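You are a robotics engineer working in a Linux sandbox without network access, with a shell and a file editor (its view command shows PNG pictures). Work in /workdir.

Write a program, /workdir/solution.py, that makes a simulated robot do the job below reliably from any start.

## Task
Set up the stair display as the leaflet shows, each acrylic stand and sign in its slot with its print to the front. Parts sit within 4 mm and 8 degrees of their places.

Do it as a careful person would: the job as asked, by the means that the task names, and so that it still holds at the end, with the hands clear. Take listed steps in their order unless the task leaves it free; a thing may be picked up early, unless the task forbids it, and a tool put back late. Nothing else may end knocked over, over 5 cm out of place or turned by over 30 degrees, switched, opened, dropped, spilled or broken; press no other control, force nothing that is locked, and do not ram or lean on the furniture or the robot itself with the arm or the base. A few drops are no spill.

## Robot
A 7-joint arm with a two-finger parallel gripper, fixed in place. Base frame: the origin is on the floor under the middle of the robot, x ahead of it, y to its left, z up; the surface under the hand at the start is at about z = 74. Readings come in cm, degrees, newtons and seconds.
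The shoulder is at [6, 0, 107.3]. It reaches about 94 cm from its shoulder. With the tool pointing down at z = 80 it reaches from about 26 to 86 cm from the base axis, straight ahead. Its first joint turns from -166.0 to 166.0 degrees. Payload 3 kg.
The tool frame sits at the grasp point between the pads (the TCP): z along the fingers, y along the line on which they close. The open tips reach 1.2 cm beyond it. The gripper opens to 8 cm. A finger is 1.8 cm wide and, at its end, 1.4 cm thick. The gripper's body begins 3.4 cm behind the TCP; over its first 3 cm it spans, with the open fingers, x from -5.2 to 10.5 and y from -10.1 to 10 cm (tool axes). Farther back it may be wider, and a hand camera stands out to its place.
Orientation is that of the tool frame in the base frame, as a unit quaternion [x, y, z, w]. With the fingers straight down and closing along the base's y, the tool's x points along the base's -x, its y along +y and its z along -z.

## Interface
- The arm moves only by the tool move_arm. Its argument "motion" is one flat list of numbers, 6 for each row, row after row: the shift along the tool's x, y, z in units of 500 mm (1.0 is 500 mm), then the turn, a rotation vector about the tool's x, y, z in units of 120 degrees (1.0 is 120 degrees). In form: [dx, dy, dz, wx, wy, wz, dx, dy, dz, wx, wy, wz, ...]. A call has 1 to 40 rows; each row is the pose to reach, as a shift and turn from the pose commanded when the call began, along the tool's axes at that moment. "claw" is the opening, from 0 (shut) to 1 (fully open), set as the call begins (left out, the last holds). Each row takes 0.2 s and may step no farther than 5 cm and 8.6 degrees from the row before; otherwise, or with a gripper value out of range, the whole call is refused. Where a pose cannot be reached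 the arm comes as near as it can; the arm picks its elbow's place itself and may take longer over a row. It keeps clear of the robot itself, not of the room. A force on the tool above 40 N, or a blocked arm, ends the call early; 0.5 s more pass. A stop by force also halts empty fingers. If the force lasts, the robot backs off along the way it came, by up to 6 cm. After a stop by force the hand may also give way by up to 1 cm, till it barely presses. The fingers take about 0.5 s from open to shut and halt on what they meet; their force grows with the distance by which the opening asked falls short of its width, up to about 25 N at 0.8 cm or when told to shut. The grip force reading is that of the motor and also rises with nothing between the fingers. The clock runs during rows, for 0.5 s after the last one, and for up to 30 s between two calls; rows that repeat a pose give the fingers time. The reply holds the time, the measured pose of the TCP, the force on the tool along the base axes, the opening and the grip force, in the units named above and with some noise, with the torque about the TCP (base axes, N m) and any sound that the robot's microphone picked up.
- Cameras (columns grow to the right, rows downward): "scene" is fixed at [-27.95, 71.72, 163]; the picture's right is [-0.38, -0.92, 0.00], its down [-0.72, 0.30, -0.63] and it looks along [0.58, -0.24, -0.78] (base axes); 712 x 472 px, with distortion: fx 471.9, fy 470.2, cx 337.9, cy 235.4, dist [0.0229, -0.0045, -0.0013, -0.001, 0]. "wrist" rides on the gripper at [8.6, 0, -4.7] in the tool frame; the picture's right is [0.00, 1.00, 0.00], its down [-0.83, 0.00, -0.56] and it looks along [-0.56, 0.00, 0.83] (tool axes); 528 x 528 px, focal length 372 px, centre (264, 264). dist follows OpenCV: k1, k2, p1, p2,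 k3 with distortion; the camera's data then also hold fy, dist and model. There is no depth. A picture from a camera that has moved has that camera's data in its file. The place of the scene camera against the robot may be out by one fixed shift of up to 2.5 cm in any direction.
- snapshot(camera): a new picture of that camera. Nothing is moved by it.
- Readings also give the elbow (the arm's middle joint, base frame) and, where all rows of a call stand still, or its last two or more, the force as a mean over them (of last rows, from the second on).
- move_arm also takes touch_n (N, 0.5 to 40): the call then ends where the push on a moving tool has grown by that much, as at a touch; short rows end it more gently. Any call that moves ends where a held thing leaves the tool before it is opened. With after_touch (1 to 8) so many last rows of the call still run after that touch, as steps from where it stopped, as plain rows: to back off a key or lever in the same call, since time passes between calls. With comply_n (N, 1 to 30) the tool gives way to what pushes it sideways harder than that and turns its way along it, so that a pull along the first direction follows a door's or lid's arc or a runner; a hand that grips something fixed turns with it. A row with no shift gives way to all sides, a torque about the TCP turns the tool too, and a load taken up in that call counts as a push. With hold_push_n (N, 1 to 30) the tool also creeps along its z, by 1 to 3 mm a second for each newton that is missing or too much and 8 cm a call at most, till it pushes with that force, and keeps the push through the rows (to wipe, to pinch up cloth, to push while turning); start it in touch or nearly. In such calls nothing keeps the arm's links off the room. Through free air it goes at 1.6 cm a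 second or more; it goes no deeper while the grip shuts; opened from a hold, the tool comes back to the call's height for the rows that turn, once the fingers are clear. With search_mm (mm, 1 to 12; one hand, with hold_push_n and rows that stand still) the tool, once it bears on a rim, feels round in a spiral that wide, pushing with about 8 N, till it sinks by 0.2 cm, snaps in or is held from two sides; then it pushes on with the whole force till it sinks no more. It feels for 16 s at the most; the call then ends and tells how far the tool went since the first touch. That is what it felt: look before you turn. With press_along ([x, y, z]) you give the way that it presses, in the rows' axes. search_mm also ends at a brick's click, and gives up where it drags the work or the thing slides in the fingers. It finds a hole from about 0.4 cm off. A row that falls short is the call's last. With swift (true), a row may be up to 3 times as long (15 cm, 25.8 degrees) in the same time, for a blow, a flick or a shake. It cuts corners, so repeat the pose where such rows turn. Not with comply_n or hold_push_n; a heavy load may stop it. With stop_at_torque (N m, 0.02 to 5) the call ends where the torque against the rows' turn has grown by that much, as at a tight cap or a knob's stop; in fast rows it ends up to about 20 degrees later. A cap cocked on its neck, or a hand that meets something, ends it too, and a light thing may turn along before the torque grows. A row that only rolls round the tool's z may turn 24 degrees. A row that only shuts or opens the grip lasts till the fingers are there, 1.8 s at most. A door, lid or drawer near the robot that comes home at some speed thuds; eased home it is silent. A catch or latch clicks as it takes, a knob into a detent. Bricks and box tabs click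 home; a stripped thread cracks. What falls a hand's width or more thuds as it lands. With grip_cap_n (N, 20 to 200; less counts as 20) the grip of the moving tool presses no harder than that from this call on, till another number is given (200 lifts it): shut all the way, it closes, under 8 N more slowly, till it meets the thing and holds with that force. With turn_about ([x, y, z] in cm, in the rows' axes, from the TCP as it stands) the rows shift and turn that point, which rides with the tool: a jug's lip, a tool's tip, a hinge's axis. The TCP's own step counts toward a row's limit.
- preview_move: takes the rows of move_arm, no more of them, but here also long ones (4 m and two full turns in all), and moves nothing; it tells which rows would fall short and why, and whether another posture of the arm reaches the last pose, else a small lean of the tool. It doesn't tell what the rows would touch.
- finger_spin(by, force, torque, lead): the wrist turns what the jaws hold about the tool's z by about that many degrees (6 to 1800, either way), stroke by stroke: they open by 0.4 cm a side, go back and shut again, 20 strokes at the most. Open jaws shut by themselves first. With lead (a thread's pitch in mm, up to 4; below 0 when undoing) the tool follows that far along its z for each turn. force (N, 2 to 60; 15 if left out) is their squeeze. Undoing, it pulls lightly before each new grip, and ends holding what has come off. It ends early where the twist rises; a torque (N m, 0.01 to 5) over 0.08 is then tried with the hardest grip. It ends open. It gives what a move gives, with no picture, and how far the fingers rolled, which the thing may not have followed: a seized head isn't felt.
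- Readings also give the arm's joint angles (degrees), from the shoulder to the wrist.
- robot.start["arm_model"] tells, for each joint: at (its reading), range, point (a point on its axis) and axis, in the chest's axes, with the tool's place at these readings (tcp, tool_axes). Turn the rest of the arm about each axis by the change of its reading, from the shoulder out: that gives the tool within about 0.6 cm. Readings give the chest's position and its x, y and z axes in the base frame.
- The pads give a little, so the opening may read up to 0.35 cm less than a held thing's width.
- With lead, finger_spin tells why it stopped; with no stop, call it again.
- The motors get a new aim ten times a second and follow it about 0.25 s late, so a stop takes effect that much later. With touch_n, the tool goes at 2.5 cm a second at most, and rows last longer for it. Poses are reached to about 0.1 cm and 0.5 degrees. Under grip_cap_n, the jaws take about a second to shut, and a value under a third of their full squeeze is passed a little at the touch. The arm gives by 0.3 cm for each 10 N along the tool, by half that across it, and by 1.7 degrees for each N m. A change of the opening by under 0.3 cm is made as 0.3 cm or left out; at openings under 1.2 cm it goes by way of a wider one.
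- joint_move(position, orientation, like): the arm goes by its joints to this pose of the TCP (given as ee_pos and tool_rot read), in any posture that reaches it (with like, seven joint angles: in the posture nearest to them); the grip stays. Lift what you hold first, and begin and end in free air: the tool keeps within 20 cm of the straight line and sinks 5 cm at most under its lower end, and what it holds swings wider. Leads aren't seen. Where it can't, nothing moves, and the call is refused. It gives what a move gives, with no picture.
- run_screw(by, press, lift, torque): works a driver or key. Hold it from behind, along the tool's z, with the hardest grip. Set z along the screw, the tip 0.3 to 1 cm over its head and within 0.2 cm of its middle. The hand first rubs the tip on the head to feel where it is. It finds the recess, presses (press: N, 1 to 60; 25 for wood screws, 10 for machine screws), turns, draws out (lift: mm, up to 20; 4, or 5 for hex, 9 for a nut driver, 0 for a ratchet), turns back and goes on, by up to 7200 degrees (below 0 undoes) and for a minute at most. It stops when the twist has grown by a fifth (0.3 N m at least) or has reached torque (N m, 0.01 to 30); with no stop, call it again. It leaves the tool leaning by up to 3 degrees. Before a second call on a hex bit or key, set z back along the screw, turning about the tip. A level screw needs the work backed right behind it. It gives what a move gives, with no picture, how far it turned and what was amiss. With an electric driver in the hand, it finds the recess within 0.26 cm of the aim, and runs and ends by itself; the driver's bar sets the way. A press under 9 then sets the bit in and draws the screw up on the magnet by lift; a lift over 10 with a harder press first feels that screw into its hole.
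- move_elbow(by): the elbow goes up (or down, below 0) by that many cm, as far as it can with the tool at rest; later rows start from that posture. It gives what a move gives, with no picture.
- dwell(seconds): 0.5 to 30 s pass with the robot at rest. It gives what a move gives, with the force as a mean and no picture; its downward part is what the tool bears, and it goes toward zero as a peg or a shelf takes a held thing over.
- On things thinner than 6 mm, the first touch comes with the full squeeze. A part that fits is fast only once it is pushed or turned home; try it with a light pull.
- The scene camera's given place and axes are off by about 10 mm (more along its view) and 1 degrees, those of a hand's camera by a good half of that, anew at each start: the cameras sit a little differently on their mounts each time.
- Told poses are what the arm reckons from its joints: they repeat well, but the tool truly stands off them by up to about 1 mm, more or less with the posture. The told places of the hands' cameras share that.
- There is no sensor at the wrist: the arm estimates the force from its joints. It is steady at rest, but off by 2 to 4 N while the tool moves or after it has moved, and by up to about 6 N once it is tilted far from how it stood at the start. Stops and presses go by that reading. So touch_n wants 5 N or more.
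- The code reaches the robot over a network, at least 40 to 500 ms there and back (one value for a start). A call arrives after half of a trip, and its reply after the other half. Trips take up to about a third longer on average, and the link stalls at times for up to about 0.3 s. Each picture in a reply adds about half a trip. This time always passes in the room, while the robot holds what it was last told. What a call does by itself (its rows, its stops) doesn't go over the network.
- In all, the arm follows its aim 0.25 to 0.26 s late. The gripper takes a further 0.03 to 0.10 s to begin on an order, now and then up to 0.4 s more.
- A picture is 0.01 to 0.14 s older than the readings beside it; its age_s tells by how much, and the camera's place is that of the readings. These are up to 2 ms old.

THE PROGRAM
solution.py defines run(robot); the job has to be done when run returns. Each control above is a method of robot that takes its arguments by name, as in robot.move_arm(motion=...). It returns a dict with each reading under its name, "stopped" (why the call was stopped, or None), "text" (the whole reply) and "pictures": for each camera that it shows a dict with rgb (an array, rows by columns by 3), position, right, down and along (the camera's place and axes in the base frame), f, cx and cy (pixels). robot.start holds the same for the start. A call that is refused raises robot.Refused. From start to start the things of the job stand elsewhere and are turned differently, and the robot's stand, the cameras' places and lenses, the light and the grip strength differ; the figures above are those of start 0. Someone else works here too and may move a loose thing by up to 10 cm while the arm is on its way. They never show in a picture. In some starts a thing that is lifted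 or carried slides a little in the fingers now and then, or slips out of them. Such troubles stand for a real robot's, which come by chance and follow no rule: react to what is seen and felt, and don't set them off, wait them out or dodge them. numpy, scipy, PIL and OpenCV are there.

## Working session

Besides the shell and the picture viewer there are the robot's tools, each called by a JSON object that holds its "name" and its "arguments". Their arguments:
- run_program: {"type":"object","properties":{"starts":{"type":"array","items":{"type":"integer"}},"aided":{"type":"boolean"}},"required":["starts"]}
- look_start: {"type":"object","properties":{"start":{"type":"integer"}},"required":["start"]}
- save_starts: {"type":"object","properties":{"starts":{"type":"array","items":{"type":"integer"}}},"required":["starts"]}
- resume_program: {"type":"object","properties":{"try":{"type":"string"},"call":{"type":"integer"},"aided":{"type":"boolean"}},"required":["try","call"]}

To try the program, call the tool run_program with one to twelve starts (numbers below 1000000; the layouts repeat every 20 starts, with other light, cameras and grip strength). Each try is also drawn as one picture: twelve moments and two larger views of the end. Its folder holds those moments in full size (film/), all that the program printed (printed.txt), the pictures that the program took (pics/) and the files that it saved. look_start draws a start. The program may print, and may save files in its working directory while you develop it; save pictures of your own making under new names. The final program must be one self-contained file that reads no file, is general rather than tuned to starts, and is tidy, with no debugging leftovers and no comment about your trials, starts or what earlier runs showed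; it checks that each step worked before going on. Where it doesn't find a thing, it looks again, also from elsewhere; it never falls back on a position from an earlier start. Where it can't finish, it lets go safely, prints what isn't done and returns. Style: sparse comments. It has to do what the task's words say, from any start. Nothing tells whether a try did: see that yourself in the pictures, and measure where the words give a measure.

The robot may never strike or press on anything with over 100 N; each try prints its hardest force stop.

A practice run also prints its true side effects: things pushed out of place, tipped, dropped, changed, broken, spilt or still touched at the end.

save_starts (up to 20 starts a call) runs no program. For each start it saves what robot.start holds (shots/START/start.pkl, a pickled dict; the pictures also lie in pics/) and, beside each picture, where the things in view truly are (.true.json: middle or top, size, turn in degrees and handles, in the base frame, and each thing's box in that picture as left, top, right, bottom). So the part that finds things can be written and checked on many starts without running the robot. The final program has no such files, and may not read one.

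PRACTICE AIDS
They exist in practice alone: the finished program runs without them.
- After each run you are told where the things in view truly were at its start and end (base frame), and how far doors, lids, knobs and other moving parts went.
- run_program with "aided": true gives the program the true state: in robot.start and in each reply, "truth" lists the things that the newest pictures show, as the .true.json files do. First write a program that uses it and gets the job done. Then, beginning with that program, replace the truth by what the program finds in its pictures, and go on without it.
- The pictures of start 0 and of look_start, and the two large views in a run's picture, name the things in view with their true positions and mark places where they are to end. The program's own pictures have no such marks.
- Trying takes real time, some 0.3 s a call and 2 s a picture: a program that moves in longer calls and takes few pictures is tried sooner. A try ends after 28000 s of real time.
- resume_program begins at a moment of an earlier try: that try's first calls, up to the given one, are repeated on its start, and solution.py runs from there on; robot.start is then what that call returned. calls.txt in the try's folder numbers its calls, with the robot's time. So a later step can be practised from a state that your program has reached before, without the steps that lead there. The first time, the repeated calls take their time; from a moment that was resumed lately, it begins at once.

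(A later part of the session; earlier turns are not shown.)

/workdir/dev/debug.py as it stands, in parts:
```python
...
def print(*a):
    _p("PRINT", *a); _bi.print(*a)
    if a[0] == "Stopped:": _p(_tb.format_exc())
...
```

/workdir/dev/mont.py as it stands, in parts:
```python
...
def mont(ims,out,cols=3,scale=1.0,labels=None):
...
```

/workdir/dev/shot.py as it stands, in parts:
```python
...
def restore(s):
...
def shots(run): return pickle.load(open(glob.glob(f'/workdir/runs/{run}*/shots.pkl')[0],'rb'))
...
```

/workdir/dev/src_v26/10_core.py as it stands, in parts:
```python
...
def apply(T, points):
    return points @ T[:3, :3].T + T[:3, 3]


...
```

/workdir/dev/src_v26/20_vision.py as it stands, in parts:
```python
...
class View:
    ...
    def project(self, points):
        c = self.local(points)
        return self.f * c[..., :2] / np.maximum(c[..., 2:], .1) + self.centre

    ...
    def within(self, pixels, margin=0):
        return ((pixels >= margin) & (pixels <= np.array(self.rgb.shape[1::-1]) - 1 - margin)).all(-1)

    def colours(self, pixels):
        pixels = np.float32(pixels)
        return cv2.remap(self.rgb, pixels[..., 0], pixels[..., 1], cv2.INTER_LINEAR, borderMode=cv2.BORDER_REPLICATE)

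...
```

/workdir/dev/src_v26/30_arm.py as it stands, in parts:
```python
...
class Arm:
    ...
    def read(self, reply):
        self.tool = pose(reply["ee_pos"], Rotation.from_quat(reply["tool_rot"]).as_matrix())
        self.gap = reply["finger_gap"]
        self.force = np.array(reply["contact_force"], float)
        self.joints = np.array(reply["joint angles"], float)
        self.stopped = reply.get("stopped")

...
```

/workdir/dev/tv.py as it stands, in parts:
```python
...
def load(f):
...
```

{"name": "run_program", "arguments": {"starts": [1000,1001,1002,1003,1004,1005,1006,1007,1008,1009]}}

```text
start 1000: the program ran to its end; ended at 610 s after 328 calls; force stops 0; side effects: none; picture: runs/047_start1000/film.png
truly, at the start (base frame, cm): display base middle [46.6, 53.7, 75.1], turned 36.0 degrees; stepped side panel middle [35.7, 77.5, 80.6], turned -34.0 degrees; stepped side panel middle [39.1, 82.4, 80.6], turned -34.0 degrees; slotted shelf middle [7.8, 62.7, 74.5], turned -44.0 degrees; slotted shelf middle [15.3, 64.1, 74.5], turned -45.0 degrees; slotted shelf middle [22.1, 72.1, 74.5], turned -32.0 degrees; frog acrylic stand middle [58.6, 21.8, 77.9], turned -46.0 degrees; price sign middle [69.5, 21.2, 77.7], turned -46.0 degrees; bird acrylic stand middle [58.5, 32.8, 77.7], turned -46.0 degrees; cat acrylic stand middle [58.7, 10.8, 78.0], turned -46.0 degrees; rabbit acrylic stand middle [64.0, 27.0, 78.3], turned -46.0 degrees; bear acrylic stand middle [47.6, 22.4, 77.9], turned -46.0 degrees; cloud acrylic stand middle [64.1, 16.0, 77.7], turned -46.0 degrees; star acrylic stand middle [53.2, 16.6, 78.0], turned -46.0 degrees; fish acrylic stand middle [53.1, 27.5, 77.7], turned -46.0 degrees; name plate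 middle [69.3, 32.0, 77.0], turned -46.0 degrees
truly, at the end (base frame, cm): display base middle [46.6, 53.7, 75.1], turned 36.0 degrees; stepped side panel middle [37.2, 48.3, 80.4], turned 126.0 degrees; stepped side panel middle [54.5, 61.1, 80.4], turned 126.0 degrees; slotted shelf middle [49.1, 50.3, 78.3], turned -144.0 degrees; slotted shelf middle [45.9, 54.6, 81.9], turned -144.0 degrees; slotted shelf middle [42.8, 58.7, 85.5], turned -144.0 degrees; frog acrylic stand middle [43.9, 46.5, 80.6], turned 36.0 degrees; price sign middle [49.1, 50.3, 80.5], turned 36.0 degrees; bird acrylic stand middle [54.2, 54.2, 80.5], turned 36.0 degrees; cat acrylic stand middle [40.8, 50.8, 84.4], turned 36.0 degrees; rabbit acrylic stand middle [45.9, 54.6, 84.7], turned 36.0 degrees; bear acrylic stand middle [51.1, 58.3, 84.2], turned 36.0 degrees; cloud acrylic stand middle [37.6, 54.9, 87.7], turned 37.0 degrees; star acrylic stand middle [42.8, 58.7, 88.0], turned 37.0 degrees; fish acrylic stand middle [48.0, 62.6, 87.7], turned 37.0 degrees; name plate middle [51.6, 46.9, 76.8], turned 36.0 degrees
shelf: it has been moved
The display is set up.

start 1001: the program ran to its end; ended at 677 s after 293 calls; force stops 0; side effects: none; picture: runs/047_start1001/film.png
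truly, at the start (base frame, cm): display base middle [29.7, 47.8, 75.1], turned -140.0 degrees; stepped side panel middle [28.5, 81.0, 80.6], turned -51.0 degrees; stepped side panel middle [33.1, 84.8, 80.6], turned -51.0 degrees; slotted shelf middle [-0.5, 61.3, 74.5], turned -36.0 degrees; slotted shelf middle [8.3, 64.1, 74.5], turned -45.0 degrees; slotted shelf middle [15.7, 73.7, 74.5], turned -46.0 degrees; frog acrylic stand middle [52.6, 22.4, 77.9], turned -28.0 degrees; price sign middle [63.2, 25.2, 77.7], turned -28.0 degrees; bird acrylic stand middle [49.1, 32.8, 77.7], turned -28.0 degrees; cat acrylic stand middle [56.1, 12.0, 78.0], turned -28.0 degrees; rabbit acrylic stand middle [56.2, 29.0, 78.3], turned -28.0 degrees; bear acrylic stand middle [42.0, 19.6, 77.9], turned -28.0 degrees; cloud acrylic stand middle [59.7, 18.6, 77.7], turned -28.0 degrees; star acrylic stand middle [49.1, 15.8, 78.0], turned -28.0 degrees; fish acrylic stand middle [45.6, 26.2, 77.7], turned -28.0 degrees; name plate middle [59.6, 35.4, 77.0], turned -28.0 degrees
truly, at the end (base frame, cm): display base middle [29.7, 47.8, 75.1], turned -140.0 degrees; stepped side panel middle [38.8, 53.8, 80.4], turned -50.0 degrees; stepped side panel middle [22.2, 39.9, 80.4], turned -50.0 degrees; slotted shelf middle [27.1, 51.0, 78.3], turned -140.0 degrees; slotted shelf middle [30.4, 47.0, 81.9], turned -140.0 degrees; slotted shelf middle [33.8, 43.1, 85.5], turned -140.0 degrees; frog acrylic stand middle [31.9, 55.1, 80.6], turned -140.0 degrees; price sign middle [27.1, 51.0, 80.5], turned -140.0 degrees; bird acrylic stand middle [22.1, 46.9, 80.5], turned -140.0 degrees; cat acrylic stand middle [35.3, 51.2, 84.4], turned -140.0 degrees; rabbit acrylic stand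 middle [30.4, 47.1, 84.7], turned -140.0 degrees; bear acrylic stand middle [25.5, 42.9, 84.2], turned -140.0 degrees; cloud acrylic stand middle [38.7, 47.2, 87.7], turned -140.0 degrees; star acrylic stand middle [33.8, 43.1, 88.0], turned -140.0 degrees; fish acrylic stand middle [28.9, 38.9, 87.7], turned -140.0 degrees; name plate middle [24.3, 54.3, 76.8], turned -140.0 degrees
The display is set up.

start 1002: the program ran to its end; ended at 578 s after 307 calls; force stops 0; side effects: none; picture: runs/047_start1002/film.png
truly, at the start (base frame, cm): display base middle [61.3, 16.9, 75.1], turned -39.0 degrees; stepped side panel middle [68.4, 53.9, 80.6], turned -89.0 degrees; stepped side panel middle [74.4, 54.0, 80.6], turned -89.0 degrees; slotted shelf middle [42.4, 50.7, 74.5], turned -86.0 degrees; slotted shelf middle [50.0, 56.1, 74.5], turned -86.0 degrees; slotted shelf middle [62.4, 49.5, 74.5], turned -90.0 degrees; frog acrylic stand middle [59.4, -16.3, 77.9], turned -86.0 degrees; price sign middle [67.5, -23.7, 77.7], turned -86.0 degrees; bird acrylic stand middle [66.2, -7.8, 77.7], turned -86.0 degrees; cat acrylic stand middle [52.5, -24.9, 78.0], turned -86.0 degrees; rabbit acrylic stand middle [66.9, -15.7, 78.3], turned -86.0 degrees; bear acrylic stand middle [51.3, -8.9, 77.9], turned -86.0 degrees; cloud acrylic stand middle [60.0, -24.3, 77.7], turned -86.0 degrees; star acrylic stand middle [51.9, -16.9, 78.0], turned -86.0 degrees; fish acrylic stand middle [58.8, -8.4, 77.7], turned -86.0 degrees; name plate middle [74.1, -15.2, 77.0], turned -86.0 degrees
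truly, at the end (base frame, cm): display base middle [61.3, 16.9, 75.1], turned -39.0 degrees; stepped side panel middle [53.7, 24.6, 80.4], turned 51.0 degrees; stepped side panel middle [70.5, 11.0, 80.4], turned 51.0 degrees; slotted shelf middle [62.0, 17.7, 81.9], turned 141.0 degrees; slotted shelf middle [58.7, 13.6, 78.3], turned 141.0 degrees; slotted shelf middle [65.3, 21.7, 85.5], turned 141.0 degrees; frog acrylic stand middle [53.7, 17.6, 80.6], turned -39.0 degrees; price sign middle [58.7, 13.6, 80.5], turned -39.0 degrees; bird acrylic stand middle [63.6, 9.6, 80.5], turned -38.0 degrees; cat acrylic stand middle [57.0, 21.7, 84.4], turned -39.0 degrees; rabbit acrylic stand middle [62.0, 17.7, 84.7], turned -39.0 degrees; bear acrylic stand middle [66.9, 13.7, 84.2], turned -40.0 degrees; cloud acrylic stand middle [60.3, 25.7, 87.7], turned -39.0 degrees; star acrylic stand middle [65.3, 21.7, 88.0], turned -39.0 degrees; fish acrylic stand middle [70.3, 17.6, 87.7], turned -39.0 degrees; name plate middle [56.0, 10.3, 76.8], turned -39.0 degrees
shelf: it has been moved
The display is set up.

start 1003: the program ran to its end; ended at 577 s after 299 calls; force stops 0; side effects: none; picture: runs/047_start1003/film.png
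truly, at the start (base frame, cm): display base middle [48.6, 52.9, 75.1], turned 142.0 degrees; stepped side panel middle [33.4, 83.2, 80.6], turned -63.0 degrees; stepped side panel middle [38.7, 86.0, 80.6], turned -63.0 degrees; slotted shelf middle [9.1, 65.0, 74.5], turned -49.0 degrees; slotted shelf middle [20.0, 67.0, 74.5], turned -51.0 degrees; slotted shelf middle [21.4, 76.5, 74.5], turned -43.0 degrees; frog acrylic stand middle [69.4, 26.0, 77.9], turned -47.0 degrees; price sign middle [80.3, 25.3, 77.7], turned -47.0 degrees; bird acrylic stand middle [69.3, 36.9, 77.7], turned -47.0 degrees; cat acrylic stand middle [69.4, 15.0, 78.0], turned -47.0 degrees; rabbit acrylic stand middle [74.8, 31.1, 78.3], turned -47.0 degrees; bear acrylic stand middle [58.4, 26.6, 77.9], turned -47.0 degrees; cloud acrylic stand middle [74.9, 20.2, 77.7], turned -47.0 degrees; star acrylic stand middle [63.9, 20.8, 78.0], turned -47.0 degrees; fish acrylic stand middle [63.9, 31.7, 77.7], turned -47.0 degrees; name plate middle [80.1, 36.1, 77.0], turned -47.0 degrees
truly, at the end (base frame, cm): display base middle [48.6, 52.9, 75.1], turned 142.0 degrees; stepped side panel middle [56.4, 45.3, 80.4], turned -128.0 degrees; stepped side panel middle [39.4, 58.6, 80.4], turned -128.0 degrees; slotted shelf middle [51.2, 56.2, 78.3], turned 142.0 degrees; slotted shelf middle [48.1, 52.1, 81.9], turned 142.0 degrees; slotted shelf middle [44.8, 48.0, 85.5], turned 142.0 degrees; frog acrylic stand middle [56.3, 52.2, 80.6], turned 142.0 degrees; price sign middle [51.2, 56.2, 80.5], turned 142.0 degrees; bird acrylic stand middle [46.2, 60.2, 80.5], turned 142.0 degrees; cat acrylic stand middle [53.1, 48.2, 84.4], turned 142.0 degrees; rabbit acrylic stand middle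 [48.1, 52.2, 84.7], turned 142.0 degrees; bear acrylic stand middle [43.1, 56.1, 84.2], turned 142.0 degrees; cloud acrylic stand middle [49.9, 44.1, 87.7], turned 142.0 degrees; star acrylic stand middle [44.9, 48.1, 88.0], turned 142.0 degrees; fish acrylic stand middle [39.8, 52.1, 87.7], turned 142.0 degrees; name plate middle [53.9, 59.5, 76.8], turned 142.0 degrees
The display is set up.

start 1004: the program ran to its end; ended at 578 s after 326 calls; force stops 0; side effects: none; picture: runs/047_start1004/film.png
truly, at the start (base frame, cm): display base middle [63.7, 25.6, 75.1], turned 0.0 degrees; stepped side panel middle [74.5, 50.1, 80.6], turned -76.0 degrees; stepped side panel middle [80.3, 51.5, 80.6], turned -76.0 degrees; slotted shelf middle [42.7, 59.4, 74.5], turned -93.0 degrees; slotted shelf middle [51.1, 53.0, 74.5], turned -88.0 degrees; slotted shelf middle [59.6, 59.4, 74.5], turned -84.0 degrees; frog acrylic stand middle [56.3, -10.6, 77.9], turned -81.0 degrees; price sign middle [64.9, -17.4, 77.7], turned -81.0 degrees; bird acrylic stand middle [62.5, -1.6, 77.7], turned -81.0 degrees; cat acrylic stand middle [50.1, -19.6, 78.0], turned -81.0 degrees; rabbit acrylic stand middle [63.7, -9.5, 78.3], turned -81.0 degrees; bear acrylic stand middle [47.7, -3.8, 77.9], turned -81.0 degrees; cloud acrylic stand middle [57.5, -18.5, 77.7], turned -81.0 degrees; star acrylic stand middle [48.9, -11.7, 78.0], turned -81.0 degrees; fish acrylic stand middle [55.1, -2.7, 77.7], turned -81.0 degrees; name plate middle [70.9, -8.4, 77.0], turned -81.0 degrees
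truly, at the end (base frame, cm): display base middle [63.7, 25.6, 75.1], turned 0.0 degrees; stepped side panel middle [53.0, 26.8, 80.4], turned 90.0 degrees; stepped side panel middle [74.6, 26.7, 80.4], turned 90.0 degrees; slotted shelf middle [63.7, 21.4, 78.3], turned 180.0 degrees; slotted shelf middle [63.7, 26.6, 81.9], turned 0.0 degrees; slotted shelf middle [63.8, 31.7, 85.5], turned 0.0 degrees; frog acrylic stand middle [57.3, 21.4, 80.6], turned 0.0 degrees; price sign middle [63.7, 21.4, 80.5], turned 0.0 degrees; bird acrylic stand middle [70.1, 21.3, 80.5], turned 0.0 degrees; cat acrylic stand middle [57.4, 26.6, 84.4], turned 0.0 degrees; rabbit acrylic stand middle [63.7, 26.6, 84.7], turned -1.0 degrees; bear acrylic stand middle [70.1, 26.5, 84.2], turned 0.0 degrees; cloud acrylic stand middle [57.4, 31.7, 87.7], turned -1.0 degrees; star acrylic stand middle [63.8, 31.7, 88.0], turned -1.0 degrees; fish acrylic stand middle [70.3, 31.7, 87.7], turned -1.0 degrees; name plate middle [63.7, 17.1, 76.8], turned 0.0 degrees
shelf: something is in the fingers' way
shelf: it has been moved
The display is set up.

start 1005: the program ran to its end; ended at 607 s after 332 calls; force stops 0; side effects: none; picture: runs/047_start1005/film.png
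truly, at the start (base frame, cm): display base middle [36.1, 46.1, 75.1], turned 35.0 degrees; stepped side panel middle [25.3, 71.3, 80.6], turned -30.0 degrees; stepped side panel middle [28.3, 76.5, 80.6], turned -30.0 degrees; slotted shelf middle [2.4, 57.6, 74.5], turned -40.0 degrees; slotted shelf middle [10.2, 60.0, 74.5], turned -45.0 degrees; slotted shelf middle [17.3, 65.4, 74.5], turned -51.0 degrees; frog acrylic stand middle [59.0, 20.0, 77.9], turned -58.0 degrees; price sign middle [69.6, 17.2, 77.7], turned -58.0 degrees; bird acrylic stand middle [61.1, 30.8, 77.7], turned -58.0 degrees; cat acrylic stand middle [56.9, 9.2, 78.0], turned -58.0 degrees; rabbit acrylic stand middle [65.4, 24.0, 78.3], turned -58.0 degrees; bear acrylic stand middle [48.4, 22.8, 77.9], turned -58.0 degrees; cloud acrylic stand middle [63.2, 13.2, 77.7], turned -58.0 degrees; star acrylic stand middle [52.7, 16.0, 78.0], turned -58.0 degrees; fish acrylic stand middle [54.8, 26.7, 77.7], turned -58.0 degrees; name plate middle [71.6, 27.8, 77.0], turned -58.0 degrees
truly, at the end (base frame, cm): display base middle [36.1, 46.1, 75.1], turned 35.0 degrees; stepped side panel middle [44.3, 53.3, 80.4], turned 125.0 degrees; stepped side panel middle [26.6, 40.9, 80.4], turned 125.0 degrees; slotted shelf middle [38.6, 42.7, 78.3], turned -145.0 degrees; slotted shelf middle [32.6, 51.2, 85.5], turned -145.0 degrees; slotted shelf middle [35.6, 46.9, 81.9], turned -145.0 degrees; frog acrylic stand middle [33.3, 39.1, 80.6], turned 34.0 degrees; price sign middle [38.6, 42.7, 80.5], turned 35.0 degrees; bird acrylic stand middle [43.8, 46.4, 80.5], turned 35.0 degrees; cat acrylic stand middle [30.3, 43.3, 84.4], turned 34.0 degrees; rabbit acrylic stand middle [35.5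, 46.9, 84.7], turned 35.0 degrees; bear acrylic stand middle [40.8, 50.6, 84.2], turned 35.0 degrees; cloud acrylic stand middle [27.3, 47.6, 87.7], turned 35.0 degrees; star acrylic stand middle [32.6, 51.3, 88.0], turned 35.0 degrees; fish acrylic stand middle [37.9, 54.9, 87.7], turned 35.0 degrees; name plate middle [40.9, 39.1, 76.8], turned 35.0 degrees
The display is set up.

start 1006: the program ran to its end; ended at 585 s after 288 calls; force stops 0; side effects: none; picture: runs/047_start1006/film.png
truly, at the start (base frame, cm): display base middle [60.1, 17.8, 75.1], turned -43.0 degrees; stepped side panel middle [71.5, 53.8, 80.6], turned -93.0 degrees; stepped side panel middle [77.5, 53.4, 80.6], turned -93.0 degrees; slotted shelf middle [47.5, 54.1, 74.5], turned -89.0 degrees; slotted shelf middle [56.7, 54.0, 74.5], turned -90.0 degrees; slotted shelf middle [64.2, 53.9, 74.5], turned -94.0 degrees; frog acrylic stand middle [63.6, -13.7, 77.9], turned -84.0 degrees; price sign middle [71.8, -20.9, 77.7], turned -84.0 degrees; bird acrylic stand middle [70.2, -5.0, 77.7], turned -84.0 degrees; cat acrylic stand middle [56.9, -22.5, 78.0], turned -84.0 degrees; rabbit acrylic stand middle [71.0, -13.0, 78.3], turned -84.0 degrees; bear acrylic stand middle [55.3, -6.5, 77.9], turned -84.0 degrees; cloud acrylic stand middle [64.4, -21.7, 77.7], turned -84.0 degrees; star acrylic stand middle [56.1, -14.5, 78.0], turned -84.0 degrees; fish acrylic stand middle [62.8, -5.8, 77.7], turned -84.0 degrees; name plate middle [78.3, -12.2, 77.0], turned -84.0 degrees
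truly, at the end (base frame, cm): display base middle [60.1, 17.8, 75.1], turned -43.0 degrees; stepped side panel middle [52.9, 25.9, 80.4], turned 47.0 degrees; stepped side panel middle [68.8, 11.3, 80.4], turned 48.0 degrees; slotted shelf middle [57.2, 14.7, 78.3], turned 137.0 degrees; slotted shelf middle [60.8, 18.4, 81.9], turned 138.0 degrees; slotted shelf middle [64.2, 22.3, 85.5], turned 137.0 degrees; frog acrylic stand middle [52.5, 19.0, 80.6], turned -43.0 degrees; price sign middle [57.2, 14.7, 80.5], turned -43.0 degrees; bird acrylic stand middle [61.9, 10.4, 80.5], turned -43.0 degrees; cat acrylic stand middle [56.0, 22.8, 84.4], turned -42.0 degrees; rabbit acrylic stand middle [60.7, 18.5, 84.7], turned -42.0 degrees; bear acrylic stand middle [65.5, 14.1, 84.2], turned -42.0 degrees; cloud acrylic stand middle [59.5, 26.6, 87.7], turned -43.0 degrees; star acrylic stand middle [64.2, 22.3, 88.0], turned -42.0 degrees; fish acrylic stand middle [68.9, 17.9, 87.7], turned -43.0 degrees; name plate middle [54.3, 11.5, 76.8], turned -43.0 degrees
The display is set up.

start 1007: the program ran to its end; ended at 530 s after 300 calls; force stops 0; side effects: none; picture: runs/047_start1007/film.png
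truly, at the start (base frame, cm): display base middle [39.3, 46.8, 75.1], turned 66.0 degrees; stepped side panel middle [29.0, 80.6, 80.6], turned -54.0 degrees; stepped side panel middle [33.8, 84.2, 80.6], turned -54.0 degrees; slotted shelf middle [6.0, 59.6, 74.5], turned -54.0 degrees; slotted shelf middle [8.0, 70.4, 74.5], turned 140.0 degrees; slotted shelf middle [18.7, 77.4, 74.5], turned -40.0 degrees; frog acrylic stand middle [63.7, 28.6, 77.9], turned -50.0 degrees; price sign middle [74.6, 27.2, 77.7], turned -50.0 degrees; bird acrylic stand middle [64.3, 39.5, 77.7], turned -50.0 degrees; cat acrylic stand middle [63.0, 17.6, 78.0], turned -50.0 degrees; rabbit acrylic stand middle [69.4, 33.3, 78.3], turned -50.0 degrees; bear acrylic stand middle [52.8, 29.9, 77.9], turned -50.0 degrees; cloud acrylic stand middle [68.8, 22.4, 77.7], turned -50.0 degrees; star acrylic stand middle [57.9, 23.8, 78.0], turned -50.0 degrees; fish acrylic stand middle [58.6, 34.7, 77.7], turned -50.0 degrees; name plate middle [75.0, 38.0, 77.0], turned -50.0 degrees
truly, at the end (base frame, cm): display base middle [39.3, 46.8, 75.1], turned 66.0 degrees; stepped side panel middle [33.8, 37.5, 80.4], turned 156.0 degrees; stepped side panel middle [42.6, 57.2, 80.4], turned 156.0 degrees; slotted shelf middle [38.4, 47.2, 81.9], turned -114.0 degrees; slotted shelf middle [43.2, 45.2, 78.3], turned 66.0 degrees; slotted shelf middle [33.7, 49.4, 85.5], turned 66.0 degrees; frog acrylic stand middle [40.6, 39.3, 80.6], turned 66.0 degrees; price sign middle [43.2, 45.2, 80.5], turned 67.0 degrees; bird acrylic stand middle [45.8, 51.0, 80.5], turned 66.0 degrees; cat acrylic stand middle [35.8, 41.3, 84.4], turned 66.0 degrees; rabbit acrylic stand middle [38.4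, 47.2, 84.7], turned 66.0 degrees; bear acrylic stand middle [41.0, 53.1, 84.2], turned 66.0 degrees; cloud acrylic stand middle [31.1, 43.5, 87.7], turned 66.0 degrees; star acrylic stand middle [33.7, 49.4, 88.0], turned 66.0 degrees; fish acrylic stand middle [36.3, 55.3, 87.7], turned 66.0 degrees; name plate middle [47.1, 43.4, 76.8], turned 66.0 degrees
The display is set up.

start 1008: the program ran to its end; ended at 605 s after 330 calls; force stops 0; side effects: none; picture: runs/047_start1008/film.png
truly, at the start (base frame, cm): display base middle [38.2, 42.2, 75.1], turned -121.0 degrees; stepped side panel middle [28.5, 70.0, 80.6], turned -41.0 degrees; stepped side panel middle [32.4, 74.6, 80.6], turned -41.0 degrees; slotted shelf middle [1.9, 57.5, 74.5], turned -44.0 degrees; slotted shelf middle [7.8, 62.3, 74.5], turned -46.0 degrees; slotted shelf middle [18.6, 63.2, 74.5], turned -37.0 degrees; frog acrylic stand middle [62.6, 20.6, 77.9], turned -72.0 degrees; price sign middle [72.2, 15.3, 77.7], turned -72.0 degrees; bird acrylic stand middle [67.4, 30.5, 77.7], turned -72.0 degrees; cat acrylic stand middle [57.9, 10.7, 78.0], turned -72.0 degrees; rabbit acrylic stand middle [69.8, 22.9, 78.3], turned -72.0 degrees; bear acrylic stand middle [53.1, 26.0, 77.9], turned -72.0 degrees; cloud acrylic stand middle [65.0, 13.0, 77.7], turned -72.0 degrees; star acrylic stand middle [55.5, 18.4, 78.0], turned -72.0 degrees; fish acrylic stand middle [60.2, 28.2, 77.7], turned -72.0 degrees; name plate middle [76.7, 25.1, 77.0], turned -72.0 degrees
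truly, at the end (base frame, cm): display base middle [38.2, 42.2, 75.1], turned -121.0 degrees; stepped side panel middle [44.7, 50.9, 80.4], turned -31.0 degrees; stepped side panel middle [33.6, 32.4, 80.4], turned -31.0 degrees; slotted shelf middle [43.4, 39.1, 85.5], turned -121.0 degrees; slotted shelf middle [34.6, 44.5, 78.3], turned -121.0 degrees; slotted shelf middle [39.0, 41.8, 81.9], turned -121.0 degrees; frog acrylic stand middle [37.9, 50.0, 80.6], turned -121.0 degrees; price sign middle [34.5, 44.4, 80.5], turned -121.0 degrees; bird acrylic stand middle [31.2, 39.0, 80.5], turned -121.0 degrees; cat acrylic stand middle [42.3, 47.3, 84.4], turned -121.0 degrees; rabbit acrylic stand middle [39.0, 41.8, 84.7], turned -121.0 degrees; bear acrylic stand middle [35.7, 36.3, 84.2], turned -121.0 degrees; cloud acrylic stand middle [46.7, 44.6, 87.7], turned -121.0 degrees; star acrylic stand middle [43.4, 39.1, 88.0], turned -121.0 degrees; fish acrylic stand middle [40.1, 33.6, 87.7], turned -121.0 degrees; name plate middle [30.9, 46.6, 76.8], turned -121.0 degrees
shelf: the shelf slipped out of the fingers
The display is set up.

start 1009: the program ran to its end; ended at 527 s after 296 calls; force stops 0; side effects: none; picture: runs/047_start1009/film.png
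truly, at the start (base frame, cm): display base middle [56.1, 21.5, 75.1], turned -87.0 degrees; stepped side panel middle [70.2, 54.2, 80.6], turned -84.0 degrees; stepped side panel middle [76.2, 54.8, 80.6], turned -84.0 degrees; slotted shelf middle [44.2, 52.1, 74.5], turned -91.0 degrees; slotted shelf middle [51.7, 56.0, 74.5], turned -86.0 degrees; slotted shelf middle [61.1, 50.8, 74.5], turned -100.0 degrees; frog acrylic stand middle [59.7, -7.1, 77.9], turned -88.0 degrees; price sign middle [67.4, -14.9, 77.7], turned -88.0 degrees; bird acrylic stand middle [66.9, 1.1, 77.7], turned -88.0 degrees; cat acrylic stand middle [52.4, -15.4, 78.0], turned -88.0 degrees; rabbit acrylic stand middle [67.2, -6.9, 78.3], turned -88.0 degrees; bear acrylic stand middle [51.9, 0.6, 77.9], turned -88.0 degrees; cloud acrylic stand middle [59.9, -15.1, 77.7], turned -88.0 degrees; star acrylic stand middle [52.2, -7.4, 78.0], turned -88.0 degrees; fish acrylic stand middle [59.4, 0.8, 77.7], turned -88.0 degrees; name plate middle [74.5, -6.6, 77.0], turned -88.0 degrees
truly, at the end (base frame, cm): display base middle [56.1, 21.5, 75.1], turned -87.0 degrees; stepped side panel middle [56.8, 32.3, 80.4], turned 3.0 degrees; stepped side panel middle [57.9, 10.7, 80.4], turned 3.0 degrees; slotted shelf middle [51.9, 21.2, 78.3], turned -87.0 degrees; slotted shelf middle [57.2, 21.6, 81.9], turned -87.0 degrees; slotted shelf middle [62.4, 21.8, 85.5], turned -87.0 degrees; frog acrylic stand middle [51.6, 27.6, 80.6], turned -87.0 degrees; price sign middle [51.9, 21.2, 80.5], turned -87.0 degrees; bird acrylic stand middle [52.3, 14.8, 80.5], turned -87.0 degrees; cat acrylic stand middle [56.9, 28.0, 84.4], turned -87.0 degrees; rabbit acrylic stand middle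 [57.2, 21.5, 84.7], turned -87.0 degrees; bear acrylic stand middle [57.6, 15.2, 84.2], turned -87.0 degrees; cloud acrylic stand middle [62.0, 28.2, 87.7], turned -87.0 degrees; star acrylic stand middle [62.3, 21.8, 88.0], turned -87.0 degrees; fish acrylic stand middle [62.7, 15.4, 87.7], turned -87.0 degrees; name plate middle [47.6, 21.0, 76.8], turned -87.0 degrees
The display is set up.
```

```bash
cd /workdir && ls runs/047_start1000 && cat > dev/t60.py <<'EOF'
exec(open('/workdir/dev/shot.py').read())
ims=[]
for d in sorted(glob.glob('/workdir/runs/04[45]_start*')):
    S=pickle.load(open(d+'/shots.pkl','rb')); w=restore(S[12])[1]; T=w.leaflet.T
    g=np.stack(np.meshgrid(np.linspace(-21,21,380),np.linspace(29.7,0,268),[.1]),-1)[:,:,0]; P=apply(T,g)
    best=None
    for s in S[:10]+S[-4:]:
        v=restore(dict(s,mount=S[-1]['mount'],balance=S[-1]['balance']))[0]; px=v.project(P); ok=v.within(px)
        area=cv2.contourArea(np.float32([px[0,0],px[0,-1],px[-1,-1],px[-1,0]])); sc=ok.mean()**6*min(area,6e4)
        if best is None or sc>best[0]: best=(sc,np.uint8(np.clip(v.colours(px),0,255)))
    ims.append(best[1])
print(len(ims)); mont(ims,'/workdir/v/leaflets_all.png',5,1,list(range(20)))
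EOF
python3 dev/t60.py
```

```text
calls.txt
film
film.png
pics
printed.txt
solution.py
20
```

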